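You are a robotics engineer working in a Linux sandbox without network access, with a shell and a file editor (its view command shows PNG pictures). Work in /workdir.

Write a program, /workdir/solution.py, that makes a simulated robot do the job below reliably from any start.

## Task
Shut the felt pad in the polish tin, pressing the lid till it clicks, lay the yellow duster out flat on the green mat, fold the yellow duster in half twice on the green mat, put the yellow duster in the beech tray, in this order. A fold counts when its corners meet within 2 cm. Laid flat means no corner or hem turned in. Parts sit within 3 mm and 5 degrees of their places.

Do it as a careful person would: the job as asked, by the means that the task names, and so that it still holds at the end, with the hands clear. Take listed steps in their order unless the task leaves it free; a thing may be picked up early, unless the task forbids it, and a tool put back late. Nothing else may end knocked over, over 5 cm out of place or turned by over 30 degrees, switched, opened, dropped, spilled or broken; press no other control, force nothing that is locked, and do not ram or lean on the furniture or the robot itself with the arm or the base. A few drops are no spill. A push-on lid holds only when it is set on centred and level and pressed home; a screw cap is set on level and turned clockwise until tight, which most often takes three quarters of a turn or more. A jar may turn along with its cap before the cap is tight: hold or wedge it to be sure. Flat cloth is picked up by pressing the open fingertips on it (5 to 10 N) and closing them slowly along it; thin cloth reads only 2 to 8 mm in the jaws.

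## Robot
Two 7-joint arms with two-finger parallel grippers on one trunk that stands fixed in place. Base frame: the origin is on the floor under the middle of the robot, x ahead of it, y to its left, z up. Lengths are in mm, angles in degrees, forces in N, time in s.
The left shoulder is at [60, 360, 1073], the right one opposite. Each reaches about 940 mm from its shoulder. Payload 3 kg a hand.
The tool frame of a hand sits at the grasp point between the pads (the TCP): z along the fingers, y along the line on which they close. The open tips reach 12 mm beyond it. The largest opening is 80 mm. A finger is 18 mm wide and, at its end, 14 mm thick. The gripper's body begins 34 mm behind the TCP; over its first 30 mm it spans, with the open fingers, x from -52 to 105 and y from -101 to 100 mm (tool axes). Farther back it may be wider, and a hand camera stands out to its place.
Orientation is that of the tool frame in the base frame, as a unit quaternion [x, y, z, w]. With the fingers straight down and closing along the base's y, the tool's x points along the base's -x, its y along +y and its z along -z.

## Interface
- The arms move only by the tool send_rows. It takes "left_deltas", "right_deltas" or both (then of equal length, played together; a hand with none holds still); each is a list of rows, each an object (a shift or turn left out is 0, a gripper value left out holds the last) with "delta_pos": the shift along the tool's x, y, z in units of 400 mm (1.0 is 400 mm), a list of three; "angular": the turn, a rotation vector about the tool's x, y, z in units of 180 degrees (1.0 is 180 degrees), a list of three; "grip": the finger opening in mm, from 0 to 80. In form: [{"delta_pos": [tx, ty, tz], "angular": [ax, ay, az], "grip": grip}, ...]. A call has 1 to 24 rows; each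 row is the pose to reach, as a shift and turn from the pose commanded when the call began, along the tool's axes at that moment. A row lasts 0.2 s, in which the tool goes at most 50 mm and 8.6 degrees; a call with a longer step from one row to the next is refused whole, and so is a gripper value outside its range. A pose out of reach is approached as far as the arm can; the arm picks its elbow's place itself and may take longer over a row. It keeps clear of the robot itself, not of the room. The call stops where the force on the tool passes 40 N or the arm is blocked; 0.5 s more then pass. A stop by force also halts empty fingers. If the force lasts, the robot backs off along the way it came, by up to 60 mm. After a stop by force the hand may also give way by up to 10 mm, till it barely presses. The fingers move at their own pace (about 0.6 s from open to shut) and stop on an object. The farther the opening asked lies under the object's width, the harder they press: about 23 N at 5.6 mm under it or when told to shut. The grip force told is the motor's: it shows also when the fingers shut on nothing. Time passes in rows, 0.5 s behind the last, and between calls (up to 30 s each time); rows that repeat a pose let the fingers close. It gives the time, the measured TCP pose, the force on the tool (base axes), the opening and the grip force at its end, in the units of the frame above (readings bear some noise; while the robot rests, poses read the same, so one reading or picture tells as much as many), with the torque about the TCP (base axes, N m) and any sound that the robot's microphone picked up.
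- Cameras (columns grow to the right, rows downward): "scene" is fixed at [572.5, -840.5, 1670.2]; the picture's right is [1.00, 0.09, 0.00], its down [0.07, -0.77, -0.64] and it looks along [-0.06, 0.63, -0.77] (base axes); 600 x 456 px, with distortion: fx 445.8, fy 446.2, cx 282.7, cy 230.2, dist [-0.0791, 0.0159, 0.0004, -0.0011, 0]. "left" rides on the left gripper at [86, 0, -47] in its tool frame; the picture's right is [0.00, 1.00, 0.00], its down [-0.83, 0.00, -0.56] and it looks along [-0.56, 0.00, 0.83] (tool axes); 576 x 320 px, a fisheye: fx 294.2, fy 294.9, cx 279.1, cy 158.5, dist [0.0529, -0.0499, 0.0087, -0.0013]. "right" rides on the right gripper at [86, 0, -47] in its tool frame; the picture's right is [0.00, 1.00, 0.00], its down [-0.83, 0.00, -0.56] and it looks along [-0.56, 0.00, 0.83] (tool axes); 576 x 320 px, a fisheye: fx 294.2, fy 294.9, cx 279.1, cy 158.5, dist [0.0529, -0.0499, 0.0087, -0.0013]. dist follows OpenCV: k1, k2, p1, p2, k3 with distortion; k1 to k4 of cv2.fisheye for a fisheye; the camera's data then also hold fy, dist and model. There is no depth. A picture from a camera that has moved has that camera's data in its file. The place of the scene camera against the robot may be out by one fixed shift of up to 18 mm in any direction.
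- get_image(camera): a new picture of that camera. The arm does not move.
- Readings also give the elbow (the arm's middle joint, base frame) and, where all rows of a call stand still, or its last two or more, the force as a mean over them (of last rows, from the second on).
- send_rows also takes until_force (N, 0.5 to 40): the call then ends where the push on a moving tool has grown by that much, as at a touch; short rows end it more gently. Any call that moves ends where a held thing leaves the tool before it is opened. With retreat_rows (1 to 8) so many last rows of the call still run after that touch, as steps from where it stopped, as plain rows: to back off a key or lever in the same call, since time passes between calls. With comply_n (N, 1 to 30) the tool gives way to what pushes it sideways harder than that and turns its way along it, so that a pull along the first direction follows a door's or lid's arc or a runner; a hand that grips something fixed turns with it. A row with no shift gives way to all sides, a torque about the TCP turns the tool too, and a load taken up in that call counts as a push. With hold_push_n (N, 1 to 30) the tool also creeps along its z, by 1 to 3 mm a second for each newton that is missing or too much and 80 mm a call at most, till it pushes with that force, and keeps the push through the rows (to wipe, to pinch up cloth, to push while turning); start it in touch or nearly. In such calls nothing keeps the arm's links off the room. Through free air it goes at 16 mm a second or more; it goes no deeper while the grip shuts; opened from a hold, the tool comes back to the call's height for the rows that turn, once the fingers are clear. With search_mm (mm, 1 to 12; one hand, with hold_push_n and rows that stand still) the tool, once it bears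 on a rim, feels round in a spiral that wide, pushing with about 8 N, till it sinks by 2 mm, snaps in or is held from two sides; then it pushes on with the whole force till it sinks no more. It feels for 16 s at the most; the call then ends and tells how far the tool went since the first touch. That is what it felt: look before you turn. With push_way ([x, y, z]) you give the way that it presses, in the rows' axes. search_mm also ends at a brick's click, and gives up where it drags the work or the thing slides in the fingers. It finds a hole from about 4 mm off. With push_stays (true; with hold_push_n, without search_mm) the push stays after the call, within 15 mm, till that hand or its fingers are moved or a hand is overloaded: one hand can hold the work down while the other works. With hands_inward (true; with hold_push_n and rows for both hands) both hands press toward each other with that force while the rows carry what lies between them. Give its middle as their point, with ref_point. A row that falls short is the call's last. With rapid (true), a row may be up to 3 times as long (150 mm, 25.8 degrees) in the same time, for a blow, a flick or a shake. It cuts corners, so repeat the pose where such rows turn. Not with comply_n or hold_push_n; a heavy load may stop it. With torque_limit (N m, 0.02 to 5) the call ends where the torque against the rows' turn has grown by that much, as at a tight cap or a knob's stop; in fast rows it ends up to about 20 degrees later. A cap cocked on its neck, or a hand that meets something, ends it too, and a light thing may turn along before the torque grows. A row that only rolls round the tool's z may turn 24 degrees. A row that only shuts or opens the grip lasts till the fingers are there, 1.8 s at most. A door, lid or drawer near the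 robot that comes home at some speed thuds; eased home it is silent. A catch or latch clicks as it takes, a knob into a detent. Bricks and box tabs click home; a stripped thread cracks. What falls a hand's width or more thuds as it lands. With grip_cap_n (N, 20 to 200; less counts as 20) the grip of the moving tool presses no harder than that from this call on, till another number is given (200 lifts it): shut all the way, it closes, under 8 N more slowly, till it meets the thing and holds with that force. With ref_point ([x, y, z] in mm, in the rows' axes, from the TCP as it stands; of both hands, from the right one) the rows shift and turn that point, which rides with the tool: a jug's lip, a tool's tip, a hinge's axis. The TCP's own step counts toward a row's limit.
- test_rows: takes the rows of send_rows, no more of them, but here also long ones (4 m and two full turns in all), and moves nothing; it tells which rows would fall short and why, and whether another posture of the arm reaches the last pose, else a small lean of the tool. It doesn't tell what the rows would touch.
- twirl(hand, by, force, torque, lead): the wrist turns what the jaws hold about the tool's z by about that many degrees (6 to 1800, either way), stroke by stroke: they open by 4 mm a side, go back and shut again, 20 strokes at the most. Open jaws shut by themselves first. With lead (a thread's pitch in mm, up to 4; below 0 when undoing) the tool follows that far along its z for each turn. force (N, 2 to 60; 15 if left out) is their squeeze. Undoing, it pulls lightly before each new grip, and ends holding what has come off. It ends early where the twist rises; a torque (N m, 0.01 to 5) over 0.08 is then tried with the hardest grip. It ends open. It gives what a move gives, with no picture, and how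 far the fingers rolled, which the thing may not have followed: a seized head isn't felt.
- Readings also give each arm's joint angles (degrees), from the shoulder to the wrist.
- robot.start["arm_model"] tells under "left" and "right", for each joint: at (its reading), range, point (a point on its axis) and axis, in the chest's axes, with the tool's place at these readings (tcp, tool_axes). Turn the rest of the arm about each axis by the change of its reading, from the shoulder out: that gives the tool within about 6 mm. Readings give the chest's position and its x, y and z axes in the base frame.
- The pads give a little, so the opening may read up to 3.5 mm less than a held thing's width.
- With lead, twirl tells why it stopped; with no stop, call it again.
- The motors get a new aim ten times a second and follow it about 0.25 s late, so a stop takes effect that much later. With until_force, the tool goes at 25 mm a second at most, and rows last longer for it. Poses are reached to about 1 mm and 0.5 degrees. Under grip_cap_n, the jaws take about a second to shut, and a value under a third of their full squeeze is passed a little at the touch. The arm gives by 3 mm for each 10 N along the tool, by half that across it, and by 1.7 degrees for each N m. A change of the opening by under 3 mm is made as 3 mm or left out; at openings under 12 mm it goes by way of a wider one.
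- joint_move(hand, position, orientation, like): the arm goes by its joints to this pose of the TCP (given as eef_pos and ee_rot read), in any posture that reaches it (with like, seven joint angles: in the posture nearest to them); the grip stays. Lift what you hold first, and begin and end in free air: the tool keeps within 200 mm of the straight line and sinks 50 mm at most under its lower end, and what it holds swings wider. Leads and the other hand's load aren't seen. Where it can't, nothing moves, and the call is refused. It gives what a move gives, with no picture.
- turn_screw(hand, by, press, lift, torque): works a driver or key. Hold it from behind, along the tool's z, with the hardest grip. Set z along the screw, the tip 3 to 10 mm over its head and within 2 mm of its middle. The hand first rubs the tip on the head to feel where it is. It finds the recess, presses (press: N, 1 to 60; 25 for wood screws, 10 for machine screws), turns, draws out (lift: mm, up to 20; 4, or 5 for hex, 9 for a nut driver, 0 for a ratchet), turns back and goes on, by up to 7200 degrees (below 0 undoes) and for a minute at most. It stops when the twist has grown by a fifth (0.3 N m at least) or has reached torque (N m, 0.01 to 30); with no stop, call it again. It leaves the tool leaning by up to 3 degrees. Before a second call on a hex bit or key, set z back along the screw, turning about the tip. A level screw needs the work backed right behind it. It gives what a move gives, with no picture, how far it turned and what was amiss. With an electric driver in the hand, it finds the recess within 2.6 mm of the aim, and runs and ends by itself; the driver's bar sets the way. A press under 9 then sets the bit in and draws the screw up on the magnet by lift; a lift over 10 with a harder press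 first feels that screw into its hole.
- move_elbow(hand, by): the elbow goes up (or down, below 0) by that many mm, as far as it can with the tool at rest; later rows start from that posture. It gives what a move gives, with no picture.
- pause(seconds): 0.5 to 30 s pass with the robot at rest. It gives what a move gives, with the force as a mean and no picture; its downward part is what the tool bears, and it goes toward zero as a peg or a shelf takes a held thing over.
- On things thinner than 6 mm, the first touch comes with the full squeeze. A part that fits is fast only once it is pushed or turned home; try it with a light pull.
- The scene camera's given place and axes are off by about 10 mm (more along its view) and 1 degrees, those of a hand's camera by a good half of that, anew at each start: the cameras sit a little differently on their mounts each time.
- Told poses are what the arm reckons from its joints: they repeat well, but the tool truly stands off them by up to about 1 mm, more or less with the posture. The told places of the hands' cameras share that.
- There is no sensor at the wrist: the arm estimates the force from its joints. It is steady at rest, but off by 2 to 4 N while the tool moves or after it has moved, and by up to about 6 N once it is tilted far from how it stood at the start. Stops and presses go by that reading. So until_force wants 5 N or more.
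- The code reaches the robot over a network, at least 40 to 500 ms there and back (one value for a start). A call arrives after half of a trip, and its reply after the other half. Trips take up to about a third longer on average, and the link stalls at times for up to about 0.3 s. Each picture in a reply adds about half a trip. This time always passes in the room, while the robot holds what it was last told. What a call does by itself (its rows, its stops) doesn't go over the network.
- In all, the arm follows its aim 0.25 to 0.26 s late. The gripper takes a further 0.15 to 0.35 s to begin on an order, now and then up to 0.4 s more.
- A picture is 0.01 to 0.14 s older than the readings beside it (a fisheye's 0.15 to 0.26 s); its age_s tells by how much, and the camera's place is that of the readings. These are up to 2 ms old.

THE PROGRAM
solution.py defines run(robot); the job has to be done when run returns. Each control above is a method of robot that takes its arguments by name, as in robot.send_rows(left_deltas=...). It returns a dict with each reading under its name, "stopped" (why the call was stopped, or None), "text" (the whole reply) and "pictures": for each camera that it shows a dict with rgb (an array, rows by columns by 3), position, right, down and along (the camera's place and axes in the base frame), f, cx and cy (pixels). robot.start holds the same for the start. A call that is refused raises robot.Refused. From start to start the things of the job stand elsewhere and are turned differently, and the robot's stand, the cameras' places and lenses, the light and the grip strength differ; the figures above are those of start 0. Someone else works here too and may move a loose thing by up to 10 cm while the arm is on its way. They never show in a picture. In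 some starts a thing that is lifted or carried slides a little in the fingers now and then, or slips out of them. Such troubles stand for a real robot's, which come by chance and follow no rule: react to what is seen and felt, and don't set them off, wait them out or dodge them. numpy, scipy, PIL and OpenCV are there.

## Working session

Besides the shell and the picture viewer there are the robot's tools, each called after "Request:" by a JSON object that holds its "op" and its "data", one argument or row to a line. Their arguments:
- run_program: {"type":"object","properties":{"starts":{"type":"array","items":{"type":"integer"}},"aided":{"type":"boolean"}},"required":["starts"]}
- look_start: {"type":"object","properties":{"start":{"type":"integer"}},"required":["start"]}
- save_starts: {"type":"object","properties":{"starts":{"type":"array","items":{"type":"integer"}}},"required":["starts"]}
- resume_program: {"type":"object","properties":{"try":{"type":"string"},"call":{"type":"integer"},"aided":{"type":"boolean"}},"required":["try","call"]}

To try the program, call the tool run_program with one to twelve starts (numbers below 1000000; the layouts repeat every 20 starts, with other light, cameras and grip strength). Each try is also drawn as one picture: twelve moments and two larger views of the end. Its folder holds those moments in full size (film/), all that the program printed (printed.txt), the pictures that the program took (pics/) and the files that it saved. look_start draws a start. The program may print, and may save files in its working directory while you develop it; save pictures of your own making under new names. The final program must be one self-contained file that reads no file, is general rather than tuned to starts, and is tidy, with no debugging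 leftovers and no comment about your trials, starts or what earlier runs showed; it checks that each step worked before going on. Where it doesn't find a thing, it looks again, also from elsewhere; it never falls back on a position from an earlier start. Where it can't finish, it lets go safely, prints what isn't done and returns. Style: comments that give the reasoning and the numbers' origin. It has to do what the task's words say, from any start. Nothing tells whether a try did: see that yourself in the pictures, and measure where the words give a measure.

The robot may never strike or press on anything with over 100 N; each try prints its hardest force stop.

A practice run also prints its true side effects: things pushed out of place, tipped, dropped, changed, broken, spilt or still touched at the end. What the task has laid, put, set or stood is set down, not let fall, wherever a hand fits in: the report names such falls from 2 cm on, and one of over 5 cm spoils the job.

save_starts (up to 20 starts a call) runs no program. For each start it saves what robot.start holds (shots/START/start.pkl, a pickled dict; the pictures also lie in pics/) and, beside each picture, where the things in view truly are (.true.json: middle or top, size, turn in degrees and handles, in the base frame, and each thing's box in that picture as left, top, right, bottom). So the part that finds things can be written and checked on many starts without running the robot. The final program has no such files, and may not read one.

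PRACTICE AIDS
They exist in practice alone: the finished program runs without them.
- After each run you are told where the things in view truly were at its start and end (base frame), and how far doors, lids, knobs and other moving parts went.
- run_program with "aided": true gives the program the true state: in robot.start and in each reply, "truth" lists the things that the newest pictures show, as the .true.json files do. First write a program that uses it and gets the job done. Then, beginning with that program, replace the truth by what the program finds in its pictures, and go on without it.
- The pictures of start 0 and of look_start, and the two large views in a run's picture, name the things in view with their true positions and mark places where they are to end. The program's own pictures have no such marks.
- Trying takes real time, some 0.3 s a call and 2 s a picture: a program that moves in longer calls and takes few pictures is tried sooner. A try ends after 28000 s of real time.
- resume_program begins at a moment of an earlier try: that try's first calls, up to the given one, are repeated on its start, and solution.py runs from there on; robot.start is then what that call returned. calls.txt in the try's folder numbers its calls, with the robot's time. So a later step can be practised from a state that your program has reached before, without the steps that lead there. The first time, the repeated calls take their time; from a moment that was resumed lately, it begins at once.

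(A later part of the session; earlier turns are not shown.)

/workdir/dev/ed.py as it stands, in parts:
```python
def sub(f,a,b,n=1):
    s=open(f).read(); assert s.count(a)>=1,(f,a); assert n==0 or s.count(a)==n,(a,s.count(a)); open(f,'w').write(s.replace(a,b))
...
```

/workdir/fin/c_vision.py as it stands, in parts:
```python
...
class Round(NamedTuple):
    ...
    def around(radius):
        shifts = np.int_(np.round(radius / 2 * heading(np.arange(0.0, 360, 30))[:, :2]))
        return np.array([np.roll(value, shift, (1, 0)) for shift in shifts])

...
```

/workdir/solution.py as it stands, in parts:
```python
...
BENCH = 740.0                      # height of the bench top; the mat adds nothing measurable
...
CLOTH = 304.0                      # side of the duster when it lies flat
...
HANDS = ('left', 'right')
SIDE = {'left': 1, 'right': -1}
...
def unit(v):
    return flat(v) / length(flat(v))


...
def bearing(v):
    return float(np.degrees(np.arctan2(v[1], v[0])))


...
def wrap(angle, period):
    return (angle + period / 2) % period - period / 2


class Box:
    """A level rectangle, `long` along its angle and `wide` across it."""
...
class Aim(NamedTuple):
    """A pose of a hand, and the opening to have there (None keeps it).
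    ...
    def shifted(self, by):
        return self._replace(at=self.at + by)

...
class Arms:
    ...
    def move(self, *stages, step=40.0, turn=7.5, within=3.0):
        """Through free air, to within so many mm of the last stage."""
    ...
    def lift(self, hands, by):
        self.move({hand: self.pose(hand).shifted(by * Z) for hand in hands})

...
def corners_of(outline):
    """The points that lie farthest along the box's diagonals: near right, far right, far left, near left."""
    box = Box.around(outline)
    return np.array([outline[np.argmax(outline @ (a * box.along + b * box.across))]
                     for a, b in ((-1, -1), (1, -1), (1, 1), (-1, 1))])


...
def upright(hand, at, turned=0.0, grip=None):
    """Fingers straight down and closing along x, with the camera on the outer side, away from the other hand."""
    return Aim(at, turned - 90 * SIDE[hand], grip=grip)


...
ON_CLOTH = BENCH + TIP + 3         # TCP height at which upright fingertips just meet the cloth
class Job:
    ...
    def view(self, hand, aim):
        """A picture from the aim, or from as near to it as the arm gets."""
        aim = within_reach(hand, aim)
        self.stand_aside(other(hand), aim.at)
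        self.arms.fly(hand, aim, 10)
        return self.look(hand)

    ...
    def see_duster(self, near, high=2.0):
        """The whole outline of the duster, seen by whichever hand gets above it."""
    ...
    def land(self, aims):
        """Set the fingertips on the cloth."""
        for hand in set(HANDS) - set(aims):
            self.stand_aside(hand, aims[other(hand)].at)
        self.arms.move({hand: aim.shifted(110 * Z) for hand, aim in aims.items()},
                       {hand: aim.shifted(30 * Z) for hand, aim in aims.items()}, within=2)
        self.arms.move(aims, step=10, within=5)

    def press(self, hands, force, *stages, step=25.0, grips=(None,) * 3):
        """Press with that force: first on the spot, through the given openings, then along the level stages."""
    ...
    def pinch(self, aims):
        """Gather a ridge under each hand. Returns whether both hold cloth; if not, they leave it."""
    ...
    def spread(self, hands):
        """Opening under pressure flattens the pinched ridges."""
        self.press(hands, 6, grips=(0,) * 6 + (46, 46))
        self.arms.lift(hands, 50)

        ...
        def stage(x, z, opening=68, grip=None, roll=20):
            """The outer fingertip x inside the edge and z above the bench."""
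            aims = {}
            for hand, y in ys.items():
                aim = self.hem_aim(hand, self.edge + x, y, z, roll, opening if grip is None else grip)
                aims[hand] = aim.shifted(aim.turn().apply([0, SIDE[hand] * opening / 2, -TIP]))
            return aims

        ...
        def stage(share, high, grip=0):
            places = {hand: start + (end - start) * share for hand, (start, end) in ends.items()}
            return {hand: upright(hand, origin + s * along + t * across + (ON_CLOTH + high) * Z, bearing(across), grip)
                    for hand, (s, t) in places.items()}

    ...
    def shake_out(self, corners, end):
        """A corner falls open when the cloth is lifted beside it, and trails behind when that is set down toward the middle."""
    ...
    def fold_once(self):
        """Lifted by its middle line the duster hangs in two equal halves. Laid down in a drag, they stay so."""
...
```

```bash
cd /workdir; sed -n 421,1000p fin/d_job.py
```

```text
    # ------------------------------------------------------------ handling cloth

    def land(self, aims):
        """Set the fingertips on the cloth."""
        for hand in set(HANDS) - set(aims):
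            self.stand_aside(hand, aims[other(hand)].at)
        self.arms.move({hand: aim.shifted(110 * Z) for hand, aim in aims.items()},
                       {hand: aim.shifted(30 * Z) for hand, aim in aims.items()}, within=2)
        self.arms.move(aims, step=10, within=5)

    def press(self, hands, force, *stages, step=25.0, grips=(None,) * 3):
        """Press with that force: first on the spot, through the given openings, then along the level stages."""
        poses = {hand: self.arms.pose(hand) for hand in hands}
        rows = [{hand: pose._replace(grip=grip) for hand, pose in poses.items()} for grip in grips]
        level = [{hand: aim._replace(at=flat(aim.at) + poses[hand].at[2] * Z) for hand, aim in stage.items()} for stage in stages]
        if level:
            rows += self.arms.rows(level, step, 7.5)
        self.arms.play(rows[:24], hold_push_n=force)
        if len(rows) > 24:
            self.press(hands, force, stages[-1], step=step, grips=(None,))

    def slide(self, hand, start, *ends):
        """Two fingertips pressed on the cloth drag it along, and turn it, without creasing it."""
        self.land({hand: start})
        for end in ends:
            self.press([hand], 5, {hand: end})
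        self.arms.lift([hand], 60)

    def pinch(self, aims):
        """Gather a ridge under each hand. Returns whether both hold cloth; if not, they leave it."""
        self.land(aims)
        self.press(aims, 7, grips=(None, None, None, 0))
        self.arms.play([{hand: self.arms.pose(hand).shifted(2 * Z)._replace(grip=0) for hand in aims}] * 2)
        if min(map(self.arms.opening, aims)) > 1:
            return True
        self.press(aims, 6, grips=(None, max(aim.grip for aim in aims.values()), None))
        self.arms.lift(aims, 60)
        return False

    def spread(self, hands):
        """Opening under pressure flattens the pinched ridges."""
        self.press(hands, 6, grips=(0,) * 6 + (46, 46))
        self.arms.lift(hands, 50)

    def hem_aim(self, hand, x, y, high, roll, grip):
        """A hand that holds hems beside the other one; a positive roll points its fingers away from the robot.

        The wrists lean apart by 20 degrees in all for the hands to fit side by side; the more cramped one leans less."""
        lean = 10.2 + SIDE[hand] * (1.8 - np.clip(self.hem_line / 10, -4, 4))
        return upright(hand, np.array([x, y, BENCH + high]), grip=grip)._replace(roll=roll * SIDE[hand], pitch=-lean)

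    def hook(self, ys, layers):
        """Lift all layers by their hems, which jut out over the bench's edge; a pinch from above gets the top one only.

        The fingers lean by 20 degrees toward the bench, as far as the arms go so near the trunk. The outer
        one dips under the overhang, comes up along the edge, and stays put while the inner one shuts on it.
        Returns whether all layers came along; if not, the hems are laid back."""
        def stage(x, z, opening=68, grip=None, roll=20):
            """The outer fingertip x inside the edge and z above the bench."""
            aims = {}
            for hand, y in ys.items():
                aim = self.hem_aim(hand, self.edge + x, y, z, roll, opening if grip is None else grip)
                aims[hand] = aim.shifted(aim.turn().apply([0, SIDE[hand] * opening / 2, -TIP]))
            return aims

        # The elbows swing out while the hands are well apart, and once more when they have come together.
        for place in ([170, 150, 260], [125, 40, 220]):
            for hand, y in ys.items():
                ready = upright(hand, np.array([self.edge, y, BENCH]) + place * np.array([1, SIDE[hand], 1]))
                self.arms.fly(hand, ready, 20)
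                self.arms.swing(hand, ready)
        self.arms.move(stage(45, 70))
        self.arms.move(stage(-29, 25), stage(-29, -12), step=20, within=1)
        self.arms.move(stage(-3.5, -12), step=4, within=5)
        self.arms.move(stage(3, 4), stage(9, 11), step=3, within=5)
        self.arms.play([stage(9, 11, opening) for opening in np.linspace(68, 13, 11)] + [stage(9, 11, 4, 0)] * 3, grip_cap_n=40)
        self.arms.grip(HANDS, 0)
        lifting = [stage(9, 11, 4, 0), stage(28, 48, 4, 0), stage(92, 100, 4, 0, 10)]
        if min(map(self.arms.opening, ys)) > 0.9 * layers:         # a layer reads a little over 1 mm
            self.arms.move(*lifting, step=12, within=10)
            # One layer that is doubled reads like two, but the missed one then still lies at the edge, in view of
            # the lifted hands. The short packet of four layers hangs across that view.
            if layers > 2 or all(self.look(hand).shows('yellow', plane([self.edge + 12, y], 12, BENCH + 3, 2.0)).mean() < 0.15
                                 for hand, y in ys.items()):
                return True
            self.arms.move(*lifting[::-1], step=12, within=5)
        self.arms.play([stage(9, 11, opening) for opening in np.linspace(13, 68, 11)])
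        self.arms.move(stage(-20, 11), step=6, within=10)
        self.arms.move(stage(-20, 50), stage(45, 90), stage(110, 130, roll=0), within=10)
        return False

    def turn_duster(self, hand, outline, turn, goal, high):
        """Turn the folded duster anticlockwise where it has most room, then slide it to the goal."""
        box = Box.around(outline, -turn)
        pivot = np.array([box.centre[0], self.lane[1] - 8, 0])
        ahead = turn - 90                      # a half turn is shared between both ends of the wrist's range
        start = upright(hand, box.centre + (ON_CLOTH + high - 3) * Z, box.angle + ahead, 80 if box.long > 200 else 60)
        self.slide(hand, start, start._replace(at=pivot), upright(hand, pivot, ahead), upright(hand, goal, ahead))
        return self.see_duster(goal, high)

    def take_hems(self, outline, loose, overhang, high):
        """Draw the folded duster over the bench's near edge and hook it. Its loose corners are on the side `loose`.

        The hands hold 18 mm inside those corners, and as near the other side as leaves them room, 105 mm apart.
        Returns its outline and, for each hand, its y and how far the hems jutted out there."""
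        asides = {hand: SIDE[hand] * (58 if hand == loose else 47) for hand in HANDS}

        def ends(outline):
            """The x of the duster's two ends in line with each hand."""
            box = Box.around(outline)
            return {hand: outline[abs((outline - box.centre) @ box.across - aside) < 8, 0] for hand, aside in asides.items()}

        spans, slides = {hand: np.ptp(xs) for hand, xs in ends(outline).items()}, 0
        for _ in range(10):
            # A hem that droops looks shorter from above than it is; the far end then tells the truth.
            juts = {hand: self.edge - min(xs.min(), xs.max() - spans[hand]) for hand, xs in ends(outline).items()}
            box, jut = Box.around(outline), juts[loose]
            # Slack in the cloth swallows small slides, so each further one has more leeway.
            if abs(jut - overhang) < 2 + slides and abs(box.centre[1] - self.hem_line) < 15 and abs(box.angle) < 2 + slides / 2:
                ys = {hand: box.centre[1] + aside for hand, aside in asides.items()}
                if self.hook(ys, 2 if spans[loose] > 0.75 * CLOTH else 4):
                    return outline, ys, juts
                overhang, slides = min(overhang + 3, 22), 0
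            else:
                # Pulled by its leading part, the cloth stays taut and its layers together.
                lead = np.sign(jut - overhang) * max(0, box.long / 2 - 95)
                start = upright('left', box.centre + lead * box.along + (ON_CLOTH + high - 3) * Z, box.angle, 80 if box.long > 200 else 60)
                self.duster, slides = np.array([box.centre[0] + jut - overhang, self.hem_line, 0]), slides + 1
                self.slide('left', start, upright('left', self.duster + lead * X))
            outline = self.see_duster(self.duster, high)
        raise Unfinished('all layers of the duster could not be hooked')

    # ------------------------------------------------------------ the duster

    def fetch_duster(self):
        """The duster lies in a Z-shaped pleat along the board. Drag it onto the mat and turn it across the lane."""
        board = self.see_board()
        strip = Box.around(self.see_duster(board.centre + 50 * Y, BOARD_HIGH + 2))
        # Both fingertips, 47 mm from the TCP, are to bear on the board, and on the pleat where it has three layers.
        spots = [(abs(along) + 3 * abs(across - 12), strip.centre + along * strip.along + across * strip.across)
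                 for along in range(-110, 111, 5) for across in range(-15, 21, 5)]
        spots = [(cost + 20 * max(0, 10 + max(board.gap(spot + end * strip.along) for end in (-47, 47))), spot) for cost, spot in spots]
        spot = min(spots, key=lambda choice: choice[0])[1]
        self.land({'left': upright('left', spot + (ON_CLOTH + BOARD_HIGH + 1) * Z, strip.angle, 80)})
        brink = upright('left', spot - (BOARD[1] / 2 + 22 + (spot - board.centre) @ board.across) * board.across, board.angle)
        self.press(['left'], 5, {'left': brink})
        self.arms.move({'left': brink.shifted((ON_CLOTH + 2) * Z)}, step=5, within=5)
        self.press(['left'], 5, {'left': brink.shifted(-60 * board.across)})
        self.press(['left'], 5, {'left': upright('left', self.lane + [(spot - strip.centre) @ strip.along, -30, 0])})
        self.arms.lift(['left'], 60)
        strip = Box.around(self.see_duster(self.lane, 6))
        if self.mat.gap(strip.centre) > -60:
            raise Unfinished('the duster did not come off the board')
        self.push_board()

        # The pleat's upper hem faces left. A quarter turn makes it face away from the robot, with the lower
        # hem, which runs 9.5 degrees off the outline, square to the lane at the mat's near side.
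        goal = self.lane - 140 * X
        for attempt in range(3):
            if attempt and length(strip.centre - goal) < 10 and abs(strip.angle + 99.5) < 3:
                break
            halfway = [] if attempt else [upright('left', self.lane, (strip.angle - 99.5) / 2).shifted(-12 * X)]
            self.slide('left', upright('left', strip.centre + 12 * strip.across + (ON_CLOTH + 1) * Z, strip.angle, 80),
                       *halfway, upright('left', goal + 12 * X, -99.5))
            strip = Box.around(self.see_duster(goal, 6), -100)
        return strip

    def lay_flat(self):
        strip = self.fetch_duster()
        # Places on the pleat are measured from the end of its lower hem, along that hem and across it.
        origin = strip.centre - 125 * strip.along - 51 * strip.across
        along, across = heading(strip.angle + 9.5), heading(strip.angle + 99.5)
        ends = {'left': (np.array([-8, 36]), np.array([27, 275])), 'right': (np.array([232, 24]), np.array([268, 270]))}

        def stage(share, high, grip=0):
            places = {hand: start + (end - start) * share for hand, (start, end) in ends.items()}
            return {hand: upright(hand, origin + s * along + t * across + (ON_CLOTH + high) * Z, bearing(across), grip)
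                    for hand, (s, t) in places.items()}

        # Pinch the top layer 30 mm inside both ends of its hem, and carry that hem over in an arc.
        if not any(self.pinch(stage(0, 1, 38)) for _ in range(3)):
            raise Unfinished('the top layer of the duster could not be pinched')
        self.arms.move(stage(0.12, 75), stage(0.5, 115), stage(0.85, 80), stage(1.04, 30), step=30, within=10)
        self.arms.move(stage(1, 10), step=8, within=8)
        self.spread(HANDS)
        self.smooth()

    def smooth(self):
        """Shut fingertips draw opposite corners to their places on the mat, one diagonal after the other.

        They aim 4 mm too far, and slip by that once the diagonal is taut. What is turned in is only dragged along by
        this, so every third time a corner is lifted instead: one that looks blunt or, later, the one most out of place."""
        square = Box(self.lane, 0, CLOTH + 6, CLOTH + 6).corners()
        for stroke in range(15):
            outline = self.see_duster(self.lane)
            corners, blunt = corners_of(outline), blunt_corners(outline)
            if not blunt and is_flat(outline, np.clip(stroke, 3, 9)) and max(map(self.mat.gap, corners)) < -2:
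                return
            if stroke % 3 == 2 and (blunt or stroke > 6):
                self.shake_out(corners, blunt[0] if blunt else np.argmax(np.linalg.norm(square - corners, axis=1)))
                continue
            ends = {'left': 3, 'right': 1} if stroke % 2 else {'left': 2, 'right': 0}
            way = unit(corners[ends['left']] - corners[ends['right']])
            aims = {hand: upright(hand, corners[end] - 32 * SIDE[hand] * way + ON_CLOTH * Z, grip=0) for hand, end in ends.items()}
            self.land(aims)
            self.press(HANDS, 5, {hand: aims[hand].shifted(square[end] - corners[end]) for hand, end in ends.items()}, step=4)
            self.arms.lift(HANDS, 60)
        raise Unfinished('the duster does not lie flat')

    def shake_out(self, corners, end):
        """A corner falls open when the cloth is lifted beside it, and trails behind when that is set down toward the middle."""
        hand, inward = 'left' if end >= 2 else 'right', unit(corners.mean(axis=0) - corners[end])
        aim = upright(hand, corners[end] + 55 * inward + (ON_CLOTH - 1) * Z, wrap(bearing(inward), 180), 40)
        if self.pinch({hand: aim}):
            self.arms.move(*({hand: aim._replace(grip=0).shifted(far * inward + high * Z)}
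                             for far, high in ((0, 70), (10, 50), (50, 10))), step=10, within=8)
            self.spread([hand])

    def fold_once(self):
        """Lifted by its middle line the duster hangs in two equal halves. Laid down in a drag, they stay so."""
        for _ in range(3):
            corners = corners_of(self.see_duster(self.lane))
            # The half that ends on top comes out 8 mm longer unless the pinch is 4 mm beyond the middle.
            middles = {'left': corners[2:].mean(axis=0) + 4 * X, 'right': corners[:2].mean(axis=0) + 4 * X}
            way = unit(middles['left'] - middles['right'])
            if self.pinch({hand: upright(hand, middle - 22 * SIDE[hand] * way + (ON_CLOTH - 1) * Z, bearing(way) - 90, 44)
                           for hand, middle in middles.items()}):
                break
        else:
            raise Unfinished('the middle of the duster could not be pinched')
        half = length(middles['left'] - middles['right']) / 2 - 22

        def stage(x, high, grip=0):
            return {hand: upright(hand, self.lane + [x, half * SIDE[hand], BENCH + high], grip=grip) for hand in HANDS}

        far = next(x for x in range(175, 0, -5) if all(spare_reach(*item) > 8 for item in stage(x, 175).items()))
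        self.arms.move(stage((corners.mean(axis=0) - self.lane)[0], 190), stage(far, 175), step=25, within=10)
        if min(map(self.arms.opening, HANDS)) < 0.8:
            raise Unfinished('the duster slipped from a hand')
        self.arms.move(stage(80, 132), stage(-45, 35), stage(-75, 20), step=20, within=10)
        self.arms.move(stage(-80, 22, 30), stage(-85, 30, 30), stage(-90, 70, 30), step=10, within=10)

    def fold_twice(self):
        """Turn the half-folded duster end on to the robot, hook both layers of its near end and carry them over."""
        outline = self.see_duster(self.lane, 4)
        box = Box.around(outline)
        if abs(box.long - CLOTH / 2) > 22 or abs(box.wide - CLOTH) > 25:
            raise Unfinished('the first fold is not even')
        outline = self.turn_duster('left', outline, 90, np.array([box.centre[0], self.hem_line, 0]), 4)
        outline, ys, juts = self.take_hems(outline, 'left', 14, 4)
        _, far_folded, far_open, _ = corners_of(outline)
        skew = far_open[1] - 12 - ys['left']           # the left hand holds 12 mm inside the loose corners
        # The hems lead and end in the jaws' depth: 13 mm beyond the TCP, and as much again as they jutted out.
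        ends = {'left': far_open[0] - 13 - juts['left'], 'right': far_folded[0] - 13 - juts['right']}

        def stage(x, high, roll, grip=0):
            return {hand: self.hem_aim(hand, ends[hand] + x, y + 2.5 * SIDE[hand] + skew, high, roll, grip) for hand, y in ys.items()}

        # The fingers roll over with the hems, and leave them by opening and going on.
        self.arms.move(stage(-130, 120, 0), stage(-60, 100, -10), stage(-8, 55, -20), stage(0, 30, -20), step=20, within=2)
        self.arms.move(stage(7, 32, -20, 20), stage(22, 45, -20, 30), stage(35, 90, -15, 30), step=10, within=10)
        self.duster = far_open - CLOTH / 4 * (X + Y)

    def see_packet(self, high):
        outline = self.see_duster(self.duster, high)
        box = Box.around(outline)
        if max(abs(box.long - CLOTH / 2), abs(box.wide - CLOTH / 2)) > 28:
            raise Unfinished('the duster does not lie in even quarters')
        return outline

    def put_in_tray(self):
        """Hook the packet by both ends of its four hems, so that no corner can droop, and lay it into the tray in a drag."""
        outline = self.turn_duster('right', self.see_packet(6), 180, np.array([self.edge + 130, self.hem_line, 0]), 6)
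        over, self.tray_way_home = self.tray_moves
        self.slide_tray(over)
        outline, ys, _ = self.take_hems(outline, 'right', 18, 6)
        tray, middle = self.tray, Box.around(outline).centre[1]

        def stage(x, y, high, roll=0, grip=0):
            """The middle of the hems at x and y, and so high above the bench."""
            return {hand: self.hem_aim(hand, x, y + ys[hand] - middle + 1.5 * SIDE[hand], high, roll, grip) for hand in HANDS}

        x, y, _ = tray.centre
        self.arms.move(stage(self.edge + 100, middle, 160), stage(self.edge + 130, middle, 210), stage(x + 95, y, 210), step=20, within=10)
        if min(map(self.arms.opening, HANDS)) < 1:
            raise Unfinished('the duster slipped from a hand')
        # The fold touches down just inside the far wall. The slope is gentle enough to keep the layers taut.
        self.arms.move(stage(x + 95, y, 162), stage(x + 62, y, 140), stage(x + 16, y, 95, 10),
                       stage(x - 25, y, 50, 20), stage(x - 47, y, 30, 20), step=12, within=10)
        self.arms.move(stage(x - 52, y, 34, 20, 24), stage(x - 62, y, 50, 20, 34), stage(x - 55, y, 80, 10, 34), step=10, within=10)
        self.arms.move(stage(x + 40, y + 40, 160, 0, 34), step=20, within=20)
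        self.duster = tray.centre
        if max(map(tray.gap, corners_of(self.see_packet(TRAY_FLOOR + 6)))) > -TRAY_WALL + 3:
            raise Unfinished('the duster does not lie within the tray')

    # ------------------------------------------------------------ ending

    def let_go(self):
        """Set down what is held, cloth included, and clear the hands."""
        if self.held:
            self.free_right_hand()
        holding = [hand for hand in HANDS if 0.8 < self.arms.opening(hand) < 10]
        if holding:
            self.arms.move({hand: self.arms.pose(hand).shifted(-max(0, self.arms.pose(hand).at[2] - BENCH - 45) * Z)
                            for hand in holding}, step=15, within=20)
        self.arms.grip(HANDS, 40)
        for hand in HANDS:
            self.arms.rise(hand, BENCH + 140)


def run(robot):
    job = Job(robot)
    steps = [('find the mat', job.survey), ('put the pad in the tin', job.put_pad_in_tin), ('shut the tin', job.shut_tin),
             ('clear the mat', job.make_room), ('lay the duster flat', job.lay_flat), ('fold it once', job.fold_once),
             ('fold it again', job.fold_twice), ('put it in the tray', job.put_in_tray),
             ('put back what was moved aside', job.put_back)]
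    for index, (_, step) in enumerate(steps):
        try:
            step()
        except (Unfinished, robot.Refused) as trouble:
            print(f'Stopped: {trouble}. Not done: ' + ', '.join(name for name, _ in steps[index:]) + '.')
            try:
                job.let_go()
                job.put_back()
            except (Unfinished, robot.Refused) as trouble:
                print(f'Could not tidy up: {trouble}.')
            return
    print('Done.')
```

```bash
cd /workdir; cat dev/res.py; echo ------; cat dev/var.py; echo ------; cat dev/shim.py; echo -----; cat dev/zoom.py; echo ----; cat dev/ed.py; ls
```

```text
"""python dev/res.py RUN START N 'code' : build a solution that resumes with the state saved at picture N"""
import sys,pickle,os,numpy as np
run,s,n,code=sys.argv[1:5]
st=pickle.load(open(f'/workdir/runs/{run}_start{s}/s{int(n):02d}.pk','rb'))
os.system('cd /workdir; sh dev/mk.sh fin/a_head.py fin/b_robot.py fin/c_vision.py fin/d_job.py dev/shim.py dev/var.py')
open('/workdir/solution.py','a').write(f'\nSTATE = pickle.loads({pickle.dumps(st)!r})\ndef TASK(job):\n    {code}\n')
------

def _resumed(robot):
    global SPY
    SPY = Spy(robot); job = Job(SPY)
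    for k, v in STATE.items(): setattr(job, k, Box(v[1]['centre'], v[1]['angle'], v[1]['long'], v[1]['wide']) if isinstance(v, tuple) else v)
    TASK(job)
run = _resumed
------

# ---- development shim: records pictures, truth and calls
import pickle, builtins, sys, traceback
_LOG = open('log.txt', 'w')
def log(*a): builtins.print(*a, file=_LOG, flush=True)
np.set_printoptions(precision=1, suppress=True, linewidth=170)
def _where():
    fs = [f for f in traceback.extract_stack()[:-2] if f.filename.endswith('solution.py') or 'solution' in f.filename]
    return [f.name for f in fs if f.name not in ('run', '_run', 'shot', 'look', 'play', 'move', 'feel', 'grip', 'lift', 'call', '<module>', 'attempt', 'persist', 'view', 'search', 'step', 'finder', '<lambda>', '<listcomp>', '<dictcomp>', '<genexpr>', '_move', '_play', '_survey')]
class Spy:
    def __init__(s, r): s.r, s.start, s.Refused, s.n, s.k, s.truth = r, r.start, r.Refused, 0, 0, {}; s.note(r.start)
    def note(s, out):
        for t in out.get('truth') or []: s.truth[t['name'] + ('T' if 'top' in t else '')] = t
    def __getattr__(s, name):
        def call(**kw):
            out = getattr(s.r, name)(**kw); s.k += 1; s.note(out); w = _where()
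            if name == 'get_image':
                s.n += 1; tag = '-'.join(w[-2:]) or 'x'
                pickle.dump((out['pictures'][kw['camera']], out.get('truth')), open(f'p{s.n:02d}_{tag}.pkl', 'wb'))
                d = s.truth.get('yellow duster')
                try: pickle.dump({k: (('Box', v.__dict__) if isinstance(v, Box) else v) for k, v in JOB.__dict__.items() if k in ('white', 'mount', 'mat', 'edge', 'tray', 'lane', 'duster', 'places')}, open(f's{s.n:02d}.pk', 'wb'))
                except Exception as e: log('nostate', e)
                log(f'#{s.k} PIC p{s.n:02d}_{tag}', kw['camera'], d and (np.int_(d['own_corners']).tolist(), d['lies_open'], d['top_z']))
            elif name == 'send_rows':
                hs = [h for h in HANDS if h + '_deltas' in kw]
                log(f"#{s.k} t={out['time']} {'/'.join(w[-2:])} n={len(kw[hs[0] + '_deltas'])}", {k: v for k, v in kw.items() if 'deltas' not in k} or '',
                    *[f"{h[0]} {out[h + '_eef_pos']} F{np.int_(np.round(out[h + '_contact_force'])).tolist()} o{out[h + '_opening']}" + (f" q{np.int_(out[h + '_joint angles']).tolist()}" if {'hook', 'fold_twice', 'put_in_tray'} & set(w[-2:]) else '') for h in hs],
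                    out['stopped'] or '', out.get('heard') or '', [l[:150] for l in out['text'].split('\n') if 'reach' in l or 'short' in l] or '')
            elif name == 'joint_move': log(f"#{s.k} joint_move", kw['hand'], np.int_(out[kw['hand'] + '_joint angles']).tolist())
            return out
        return call
_init = Job.__init__
def _keep(self, robot):
    global JOB
    JOB = self; _init(self, robot)
Job.__init__ = _keep
_run = run
def run(robot):
    global SPY
    SPY = Spy(robot); _run(SPY)
-----
"""python dev/zoom.py RUN START corner n... : close top views of one true corner"""
exec(open('/workdir/dev/ld.py').read())
run,s,k=sys.argv[1],int(sys.argv[2]),int(sys.argv[3]); ims=[]
for n in sys.argv[4:]:
    pic,tr=picn(run,s,int(n)); m=np.array(tr['yellow duster']['own_corners'][k]); g=plane(m-[20,20,0],70,BENCH+2,0.6); im=np.nan_to_num(pic.colour(g)); im=np.ascontiguousarray((im*(200/np.percentile(im,90))).clip(0,255))
    cv2.circle(im,(150,150),2,(0,0,255),-1); im=np.ascontiguousarray(im[::-1]); cv2.putText(im,n,(5,15),0,.5,(255,0,0),1); ims.append(im)
sheet(ims,7)
----
def sub(f,a,b,n=1):
    s=open(f).read(); assert s.count(a)>=1,(f,a); assert n==0 or s.count(a)==n,(a,s.count(a)); open(f,'w').write(s.replace(a,b))
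A_='/workdir/fin/a_head.py'; B='/workdir/fin/b_robot.py'; V='/workdir/fin/c_vision.py'; J='/workdir/fin/d_job.py'
__pycache__
dev
fin
fin_v042
pics
runs
shots
solution.py
start0
viz
```

```bash
cd /workdir; cat > /tmp/e.py <<'EOF'
exec(open('/workdir/dev/ed.py').read())
sub(J, """        # Pinch the top layer 30 mm inside both ends of its hem, and carry that hem over in an arc.
""", """        # Pinch the top layer 30 mm inside both ends of its hem, and carry that hem over in an arc.
        # Its corners hang 42 mm from the fingers. They trail outward if the hands turn back before they touch down.
""")
sub(J, """        self.arms.move(stage(0.12, 75), stage(0.5, 115), stage(0.85, 80), stage(1.04, 30), step=30, within=10)
        self.arms.move(stage(1, 10), step=8, within=8)
""", """        self.arms.move(stage(0.12, 75), stage(0.5, 115), stage(0.88, 85), stage(1.08, 50), step=30, within=10)
        self.arms.move(stage(0.96, 10, inward=8), step=8, within=8)
""")
sub(J, """        def stage(share, high, grip=0):
            places = {hand: start + (end - start) * share for hand, (start, end) in ends.items()}
""", """        def stage(share, high, grip=0, inward=0):
            places = {hand: start + (end - start) * share + [inward * SIDE[hand], 0] for hand, (start, end) in ends.items()}
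""")
EOF
python /tmp/e.py
cat > /tmp/task.txt <<'EOF'
for d, h, far in ((24, 36, 50), (34, 42, 60), (14, 36, 50)):
        corners = corners_of(job.see_duster(job.lane)); end = 2; hand = 'left'
        inward = unit(corners.mean(axis=0) - corners[end])
        aim = upright(hand, corners[end] + d * inward + (ON_CLOTH - 1) * Z, wrap(bearing(inward), 180) + 90 - 180 * (wrap(bearing(inward), 180) > 0), 36)
        if job.pinch({hand: aim}):
            job.arms.move({hand: aim._replace(grip=0).shifted(h * Z + 5 * inward)}, step=10, within=8)
            job.view('right', Aim(corners[end] + [-130, -130, BENCH + 60], 225, pitch=10)) if 0 else None
            job.arms.move(*({hand: aim._replace(grip=0).shifted(f * inward + high * Z)} for f, high in ((15, 22), (far, 5))), step=5, within=8)
            job.spread([hand])
        job.see_duster(job.lane)
        ends = {'left': 2, 'right': 0}; square = Box(job.lane, 0, CLOTH + 6, CLOTH + 6).corners()
        corners = corners_of(job.see_duster(job.lane))
        way = unit(corners[2] - corners[0])
        aims = {hand: upright(hand, corners[end] - 32 * SIDE[hand] * way + ON_CLOTH * Z, grip=0) for hand, end in ends.items()}
        job.land(aims)
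        job.press(HANDS, 5, {hand: aims[hand].shifted(square[end] - corners[end]) for hand, end in ends.items()}, step=4)
        job.arms.lift(HANDS, 60)
    job.see_duster(job.lane)
EOF
python dev/res.py 044 223 33 "$(cat /tmp/task.txt)"; python -c "import ast;ast.parse(open('/workdir/solution.py').read())"
```

```text
(no output)
```

Request:
{"op": "resume_program", "data": {
  "try": "044_start223",
  "call": 167,
  "aided": true
}}

```text
start 223: the program ran to its end; ended at 391 s after 89 calls; force stops 0; side effects: none; picture: runs/049_start223/film.png
truly, at the start (base frame, mm): polish tin middle [797.0, -227.0, 760.0], turned -96.0 degrees; felt pad middle [684.0, -434.0, 749.0], turned 109.0 degrees; red tin lid middle [732.0, -544.0, 748.0], turned -136.0 degrees; yellow duster middle [570.0, 139.0, 765.0], its own corners [[476.0, 42.0, 761.0], [407.0, 86.0, 761.0], [666.0, 239.0, 774.0], [735.0, 188.0, 761.0]], 38% lying open; green mat top [538.0, -100.0, 740.0], turned -90.0 degrees; beech tray top [509.0, -421.0, 746.0], turned -93.0 degrees; polished walnut board middle [570.0, 139.0, 750.0], turned -69.0 degrees; beech tray middle [509.0, -421.0, 753.0], turned -93.0 degrees; raised ash panel middle [563.0, 385.0, 808.0], turned -90.0 degrees; raised ash panel middle [633.0, 385.0, 808.0], turned -90.0 degrees; oak end rail middle [418.0, 360.0, 750.0], turned -91.0 degrees; oak double grooved rail middle [418.0, 430.0, 750.0], turned -88.0 degrees
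truly, at the end (base frame, mm): polish tin middle [799.0, -227.0, 760.0], turned -97.0 degrees; red tin lid middle [799.0, -227.0, 778.0], turned -143.0 degrees; yellow duster middle [548.0, -130.0, 741.0], its own corners [[407.0, 17.0, 741.0], [696.0, 27.0, 741.0], [687.0, -278.0, 741.0], [387.0, -276.0, 741.0]], 95% lying open; green mat top [538.0, -100.0, 740.0], turned -90.0 degrees; beech tray top [509.0, -438.0, 746.0], turned -90.0 degrees; raised ash panel middle [563.0, 385.0, 808.0], turned -90.0 degrees; raised ash panel middle [633.0, 385.0, 808.0], turned -90.0 degrees; oak end rail middle [418.0, 360.0, 750.0], turned -91.0 degrees; polished walnut board middle [569.0, 166.0, 750.0], turned -76.0 degrees; oak double grooved rail middle [418.0, 430.0, 750.0], turned -88.0 degrees; oak end rail middle [418.0, 500.0, 750.0], turned -85.0 degrees
```

```bash
cd /workdir; grep PIC runs/049_start223/log.txt | cut -c1-200; python dev/zoom.py 049 223 1 1 2 4 5 7 8 10
```

```text
#3 PIC p01_TASK-see_duster right ([[399, 6, 741], [663, -3, 741], [693, -292, 741], [393, -293, 741]], 0.94, 754.0)
#18 PIC p02_TASK-see_duster right ([[392, 4, 741], [644, -1, 741], [698, -284, 741], [393, -293, 741]], 0.96, 762.0)
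#21 PIC p03_TASK-see_duster right ([[392, 4, 741], [644, -1, 741], [698, -284, 741], [393, -293, 741]], 0.96, 762.0)
#32 PIC p04_TASK-see_duster right ([[418, 24, 741], [700, 11, 741], [694, -282, 741], [391, -269, 741]], 0.96, 753.0)
#47 PIC p05_TASK-see_duster right ([[425, 30, 741], [666, -23, 741], [700, -276, 741], [394, -266, 741]], 0.88, 765.0)
#50 PIC p06_TASK-see_duster right ([[425, 30, 741], [666, -23, 741], [700, -276, 741], [394, -266, 741]], 0.88, 765.0)
#62 PIC p07_TASK-see_duster right ([[418, 28, 741], [688, 37, 741], [698, -264, 741], [396, -258, 741]], 0.93, 754.0)
#75 PIC p08_TASK-see_duster right ([[416, 28, 741], [694, 39, 741], [703, -256, 741], [398, -259, 741]], 0.92, 758.0)
#78 PIC p09_TASK-see_duster right ([[416, 28, 741], [694, 39, 741], [703, -256, 741], [398, -259, 741]], 0.92, 758.0)
#89 PIC p10_TASK-see_duster right ([[407, 17, 741], [696, 27, 741], [687, -278, 741], [387, -276, 741]], 0.95, 752.0)
```

View /workdir/viz/a.png

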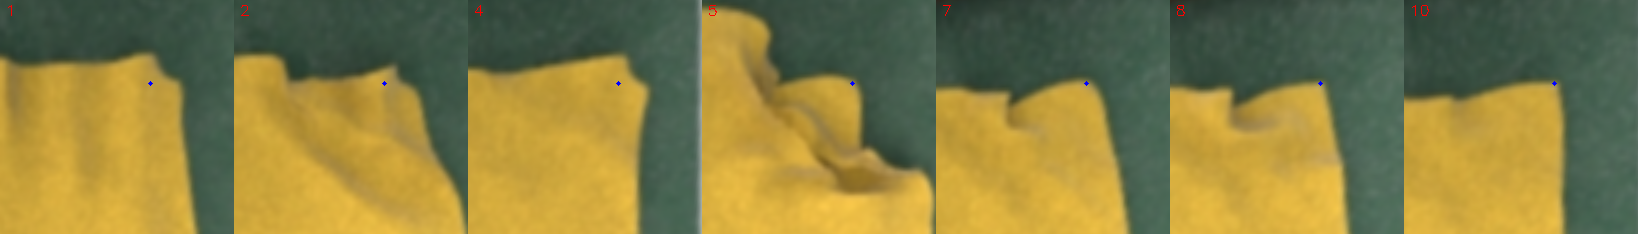

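```bash
cd /workdir; cat > /tmp/e.py <<'EOF'
exec(open('/workdir/dev/ed.py').read())
s=open(J).read()
a=s.index("    def shake_out("); b=s.index("    def fold_once(")
s=s[:a]+'''    def comb_out(self, corners, end):
        """Lifted by a ridge that points at it, a corner that is turned in hangs down. Trailed over the mat, it turns outward."""
        hand, inward = 'left' if end >= 2 else 'right', unit(corners.mean(axis=0) - corners[end])
        aim = upright(hand, corners[end] + 34 * inward + (ON_CLOTH - 1) * Z, wrap(bearing(inward) + 90, 180), 36)
        if self.pinch({hand: aim}):
            self.arms.move(*({hand: aim._replace(grip=0).shifted(far * inward + high * Z)}
                             for far, high in ((5, 42), (15, 22), (60, 5))), step=5, within=8)
            self.spread([hand])

'''+s[b:]
s=s.replace("self.shake_out(","self.comb_out(")
open(J,'w').write(s)
EOF
python /tmp/e.py
python dev/res.py 044 223 33 "job.smooth()"; python -c "import ast;ast.parse(open('/workdir/solution.py').read())"
```

```text
(no output)
```

Request:
{"op": "resume_program", "data": {
  "try": "044_start223",
  "call": 167,
  "aided": true
}}

```text
start 223: the program ran to its end; ended at 539 s after 168 calls; force stops 0; side effects: none; picture: runs/050_start223/film.png
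truly, at the start (base frame, mm): polish tin middle [797.0, -227.0, 760.0], turned -96.0 degrees; felt pad middle [684.0, -434.0, 749.0], turned 109.0 degrees; red tin lid middle [732.0, -544.0, 748.0], turned -136.0 degrees; yellow duster middle [570.0, 139.0, 765.0], its own corners [[476.0, 42.0, 761.0], [407.0, 86.0, 761.0], [666.0, 239.0, 774.0], [735.0, 188.0, 761.0]], 38% lying open; green mat top [538.0, -100.0, 740.0], turned -90.0 degrees; beech tray top [509.0, -421.0, 746.0], turned -93.0 degrees; polished walnut board middle [570.0, 139.0, 750.0], turned -69.0 degrees; beech tray middle [509.0, -421.0, 753.0], turned -93.0 degrees; raised ash panel middle [563.0, 385.0, 808.0], turned -90.0 degrees; raised ash panel middle [633.0, 385.0, 808.0], turned -90.0 degrees; oak end rail middle [418.0, 360.0, 750.0], turned -91.0 degrees; oak double grooved rail middle [418.0, 430.0, 750.0], turned -88.0 degrees
truly, at the end (base frame, mm): polish tin middle [799.0, -227.0, 760.0], turned -97.0 degrees; red tin lid middle [799.0, -227.0, 778.0], turned -143.0 degrees; yellow duster middle [540.0, -133.0, 741.0], its own corners [[383.0, 25.0, 741.0], [680.0, 23.0, 741.0], [693.0, -285.0, 741.0], [384.0, -280.0, 741.0]], 100% lying open; green mat top [538.0, -100.0, 740.0], turned -90.0 degrees; beech tray top [509.0, -438.0, 746.0], turned -90.0 degrees; raised ash panel middle [563.0, 385.0, 808.0], turned -90.0 degrees; raised ash panel middle [633.0, 385.0, 808.0], turned -90.0 degrees; oak end rail middle [418.0, 360.0, 750.0], turned -91.0 degrees; polished walnut board middle [569.0, 166.0, 750.0], turned -76.0 degrees; oak double grooved rail middle [418.0, 430.0, 750.0], turned -88.0 degrees; oak end rail middle [418.0, 500.0, 750.0], turned -85.0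 degrees
```

```bash
cd /workdir; cat runs/050_start223/printed.txt | tail -3; grep PIC runs/050_start223/log.txt | cut -c1-200; python dev/zoom.py 050 223 1 1 3 4 5 6 7 8 9 10 11 12 13 14 15 2>&1 | tail -1
```

```text
#3 PIC p01_smooth-see_duster right ([[399, 6, 741], [663, -3, 741], [693, -292, 741], [393, -293, 741]], 0.94, 754.0)
#14 PIC p02_smooth-see_duster right ([[414, 24, 741], [697, 10, 741], [691, -284, 741], [387, -270, 741]], 0.98, 748.0)
#25 PIC p03_smooth-see_duster right ([[382, 23, 741], [673, 12, 741], [695, -283, 741], [388, -276, 741]], 0.99, 753.0)
#39 PIC p04_smooth-see_duster right ([[393, 29, 741], [686, 17, 741], [699, -274, 741], [391, -277, 741]], 0.98, 754.0)
#50 PIC p05_smooth-see_duster right ([[386, 25, 741], [688, 15, 741], [693, -289, 741], [387, -277, 741]], 0.98, 752.0)
#61 PIC p06_smooth-see_duster right ([[389, 25, 741], [694, 26, 741], [693, -279, 741], [387, -278, 741]], 0.99, 750.0)
#74 PIC p07_smooth-see_duster right ([[393, 34, 741], [664, 21, 741], [707, -257, 741], [398, -270, 741]], 0.97, 760.0)
#85 PIC p08_smooth-see_duster right ([[390, 24, 741], [680, 12, 741], [693, -279, 741], [387, -280, 741]], 0.99, 748.0)
#98 PIC p09_smooth-see_duster right ([[384, 23, 741], [676, 5, 741], [691, -288, 741], [386, -280, 741]], 1.0, 750.0)
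#111 PIC p10_smooth-see_duster right ([[395, 30, 741], [686, 10, 741], [698, -277, 741], [389, -277, 741]], 0.97, 754.0)
#122 PIC p11_smooth-see_duster right ([[385, 24, 741], [685, 14, 741], [694, -283, 741], [388, -277, 741]], 0.99, 754.0)
#133 PIC p12_smooth-see_duster right ([[388, 28, 741], [692, 29, 741], [694, -274, 741], [387, -275, 741]], 0.99, 751.0)
#146 PIC p13_smooth-see_duster right ([[396, 38, 741], [642, 20, 741], [707, -256, 741], [398, -268, 741]], 0.94, 761.0)
#157 PIC p14_smooth-see_duster right ([[407, 20, 741], [685, 25, 741], [691, -280, 741], [385, -279, 741]], 0.94, 762.0)
#168 PIC p15_smooth-see_duster right ([[383, 25, 741], [680, 23, 741], [693, -285, 741], [384, -280, 741]], 1.0, 757.0)
```

View /workdir/viz/a.png

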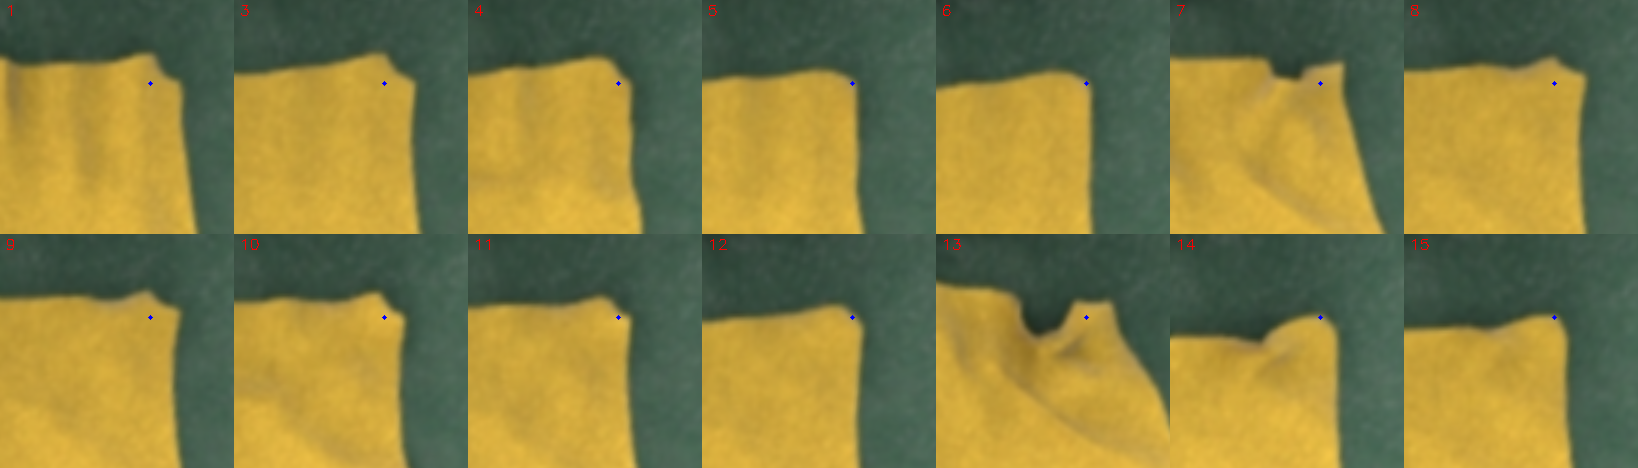

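```bash
cd /workdir; grep -E "comb|pinch|spread" runs/050_start223/log.txt | cut -c1-170; grep -E "pinch|spread|TASK n" runs/049_start223/log.txt | cut -c1-170
```

```text
#27 t=291.7 pinch/land n=13  l [666.5, -8.2, 784.8] F[0, 1, -2] o36.0   
#28 t=292.6 pinch/land n=1  l [665.3, -10.2, 784.0] F[-1, 1, -1] o36.0   
#29 t=294.0 pinch/land n=4  l [665.3, -9.9, 754.5] F[0, 2, 2] o36.0   
#30 t=300.3 pinch/press n=4 {'hold_push_n': 7} l [666.3, -11.0, 754.3] F[-2, 2, 7] o0.0   
#31 t=301.4 comb_out/pinch n=2  l [666.0, -10.9, 754.4] F[-2, 1, 5] o0.0   
#32 t=303.1 pinch/press n=3 {'hold_push_n': 6} l [666.1, -11.2, 754.3] F[-2, 0, 5] o35.6   
#33 t=304.3 comb_out/pinch n=2  l [665.4, -9.9, 809.5] F[2, 0, -2] o36.0   
#34 t=305.2 comb_out/pinch n=1  l [665.4, -11.8, 815.1] F[0, 2, -2] o36.0   
#63 t=355.6 pinch/land n=12  l [667.3, 5.0, 782.7] F[-2, 0, -1] o36.0   
#64 t=356.9 pinch/land n=3  l [668.5, 4.2, 754.6] F[-1, 0, -1] o36.0   
#65 t=358.8 pinch/press n=4 {'hold_push_n': 7} l [669.1, 3.8, 754.2] F[-3, 2, 8] o2.1   
#66 t=359.9 comb_out/pinch n=2  l [669.0, 3.9, 754.3] F[-2, 1, 4] o2.1   
#67 t=366.1 smooth/comb_out n=24  l [624.4, -37.9, 756.0] F[-1, 0, 0] o1.5   
#68 t=369.2 spread/press n=8 {'hold_push_n': 6} l [625.2, -38.4, 754.8] F[3, 0, 4] o45.6   
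#69 t=370.4 comb_out/spread n=2  l [624.7, -38.3, 801.9] F[-1, 0, -2] o45.9   
#100 t=421.3 pinch/land n=13  l [666.1, -12.3, 783.9] F[0, 0, -1] o36.0   
#101 t=422.6 pinch/land n=3  l [665.4, -13.0, 754.4] F[-2, -1, 0] o36.0   
#102 t=428.8 pinch/press n=4 {'hold_push_n': 7} l [666.2, -13.8, 754.2] F[-2, 1, 7] o0.0   
#103 t=429.9 comb_out/pinch n=2  l [666.2, -13.8, 754.3] F[-2, 0, 4] o0.0   
#104 t=431.6 pinch/press n=3 {'hold_push_n': 6} l [666.3, -13.8, 754.2] F[-2, 1, 5] o35.6   
#105 t=432.7 comb_out/pinch n=2  l [665.5, -13.0, 810.4] F[1, 1, -1] o36.0   
#106 t=433.5 comb_out/pinch n=1  l [665.8, -13.7, 813.8] F[0, 0, -1] o36.0   
#135 t=480.7 pinch/land n=12  l [669.1, 4.5, 784.8] F[-2, 0, 1] o36.0   
#136 t=482.2 pinch/land n=4  l [669.3, 7.4, 754.2] F[-2, 0, 0] o36.0   
#137 t=484.9 pinch/press n=4 {'hold_push_n': 7} l [670.0, 6.5, 754.1] F[-2, 2, 8] o2.0   
#138 t=485.9 comb_out/pinch n=2  l [669.7, 6.6, 754.2] F[-1, 1, 4] o2.0   
#139 t=491.4 smooth/comb_out n=24  l [625.4, -36.1, 757.1] F[1, 0, -1] o2.0   
#140 t=494.4 spread/press n=8 {'hold_push_n': 6} l [626.4, -36.5, 755.5] F[1, 0, 4] o45.8   
#141 t=495.7 comb_out/spread n=2  l [625.8, -35.7, 803.8] F[0, 0, -1] o46.0   
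#5 t=251.0 pinch/land n=12  l [648.8, -5.6, 784.8] F[0, 0, 1] o35.8   
#6 t=252.5 pinch/land n=4  l [649.5, -5.1, 754.3] F[-1, 1, 1] o35.8   
#7 t=255.4 pinch/press n=4 {'hold_push_n': 7} l [650.5, -5.4, 754.1] F[0, 1, 8] o1.8   
#8 t=256.4 TASK/pinch n=2  l [650.1, -5.3, 754.1] F[1, 0, 4] o1.8   
#9 t=257.9 _resumed/TASK n=4  l [645.1, -8.8, 787.1] F[-2, 1, -2] o1.8   
#10 t=260.8 _resumed/TASK n=11  l [618.0, -43.7, 759.3] F[0, 0, -1] o1.8   
#11 t=263.4 spread/press n=8 {'hold_push_n': 6} l [618.5, -45.2, 755.0] F[0, -2, 6] o45.4   
#12 t=264.5 TASK/spread n=2  l [617.2, -43.6, 801.1] F[1, 2, -1] o45.8   
#13 t=265.4 TASK/spread n=1  l [618.8, -45.9, 805.4] F[0, 0, -2] o45.8   
#25 t=285.9 _resumed/TASK n=2  l [675.2, 1.7, 810.7] F[0, 0, -2] o0.0 r [405.6, -260.3, 811.5] F[-1, -1, 0] o0.0   
#26 t=286.8 _resumed/TASK n=1  l [673.4, -1.5, 814.0] F[0, 1, -2] o0.0 r [405.3, -260.1, 814.2] F[-1, 0, -2] o0.0   
#34 t=302.1 pinch/land n=12  l [682.3, 2.0, 784.9] F[-1, 1, -1] o36.0   
#35 t=303.6 pinch/land n=4  l [681.0, 1.9, 754.3] F[-1, 2, 2] o36.0   
#36 t=306.3 pinch/press n=4 {'hold_push_n': 7} l [682.4, 0.8, 754.4] F[0, 1, 8] o2.0   
#37 t=307.4 TASK/pinch n=2  l [681.7, 1.2, 754.1] F[1, 0, 4] o2.0   
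#38 t=309.0 _resumed/TASK n=5  l [676.7, -1.2, 793.0] F[-2, 1, -2] o2.0   
#39 t=312.5 _resumed/TASK n=14  l [637.6, -41.1, 759.0] F[-1, 2, -2] o2.0   
#40 t=315.4 spread/press n=8 {'hold_push_n': 6} l [638.3, -41.6, 755.0] F[1, 2, 3] o45.6   
#41 t=316.5 TASK/spread n=2  l [637.9, -40.5, 801.3] F[-1, 0, -3] o45.6   
#42 t=317.5 TASK/spread n=1  l [638.3, -42.1, 805.9] F[-2, 1, -3] o45.6   
#55 t=338.2 _resumed/TASK n=2  l [669.8, 4.1, 810.6] F[0, 1, 0] o0.0 r [407.6, -263.1, 812.5] F[0, 0, 1] o0.0   
#56 t=339.3 _resumed/TASK n=1  l [670.6, 0.8, 814.4] F[0, 2, -2] o0.0 r [408.4, -263.2, 814.1] F[2, -2, 0] o0.0   
#64 t=354.6 pinch/land n=12  l [681.9, 25.5, 783.7] F[-2, 1, -2] o36.0   
#65 t=355.9 pinch/land n=3  l [681.9, 25.9, 754.4] F[-1, 1, 0] o36.0   
#66 t=358.5 pinch/press n=4 {'hold_push_n': 7} l [683.0, 25.5, 754.0] F[-2, 1, 6] o0.0   
#67 t=359.6 TASK/pinch n=2  l [682.9, 25.6, 754.1] F[-1, 1, 4] o0.0   
#68 t=361.3 pinch/press n=3 {'hold_push_n': 6} l [682.5, 25.6, 753.9] F[-2, 1, 4] o35.6   
#69 t=362.3 TASK/pinch n=2  l [682.3, 26.6, 810.1] F[-1, 1, -2] o36.0   
#70 t=363.2 TASK/pinch n=1  l [681.9, 25.0, 814.5] F[0, -1, -3] o36.0   
#82 t=381.9 _resumed/TASK n=2  l [671.7, 2.8, 810.8] F[0, 1, -3] o0.0 r [407.1, -262.1, 811.6] F[1, -1, -1] o0.0   
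#83 t=382.7 _resumed/TASK n=1  l [672.8, 2.3, 814.4] F[0, 1, -2] o0.0 r [407.7, -260.0, 814.7] F[0, -2, -2] o0.0   
```

```bash
cd /workdir; cat > /tmp/e.py <<'EOF'
exec(open('/workdir/dev/ed.py').read())
s=open(J).read()
a=s.index("    def comb_out("); b=s.index("    def fold_once(")
s=s[:a]+'''    def comb_out(self, box, end):
        """Lifted by a ridge that points at it, a corner that is turned in hangs down. Trailed over the mat, it turns outward."""
        corner = box.corners()[end]
        hand, inward = 'left' if end >= 2 else 'right', unit(box.centre - corner)
        for depth in (44, 38, 52):
            aim = upright(hand, corner + depth * inward + (ON_CLOTH - 1) * Z, wrap(bearing(inward) + 90, 180), 36)
            if self.pinch({hand: aim}):
                self.arms.move(*({hand: aim._replace(grip=0).shifted(far * inward + high * Z)}
                                 for far, high in ((5, 42), (15, 22), (60, 5))), step=5, within=8)
                self.spread([hand])
                return

'''+s[b:]
open(J,'w').write(s)
sub(J,"""                self.comb_out(corners, blunt[0] if blunt else np.argmax(np.linalg.norm(square - corners, axis=1)))
""","""                self.comb_out(Box.around(outline), blunt[0] if blunt else np.argmax(np.linalg.norm(square - corners, axis=1)))
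""")
sub(J,"for stroke in range(15):","for stroke in range(20):")
sub(J,"so every third time a corner is lifted instead","so every third time a corner is combed out instead")
EOF
python /tmp/e.py; sh dev/mk.sh fin/a_head.py fin/b_robot.py fin/c_vision.py fin/d_job.py dev/shim.py; python -c "import ast;ast.parse(open('/workdir/solution.py').read())"; cp -r fin fin_v051
```

```text
(no output)
```

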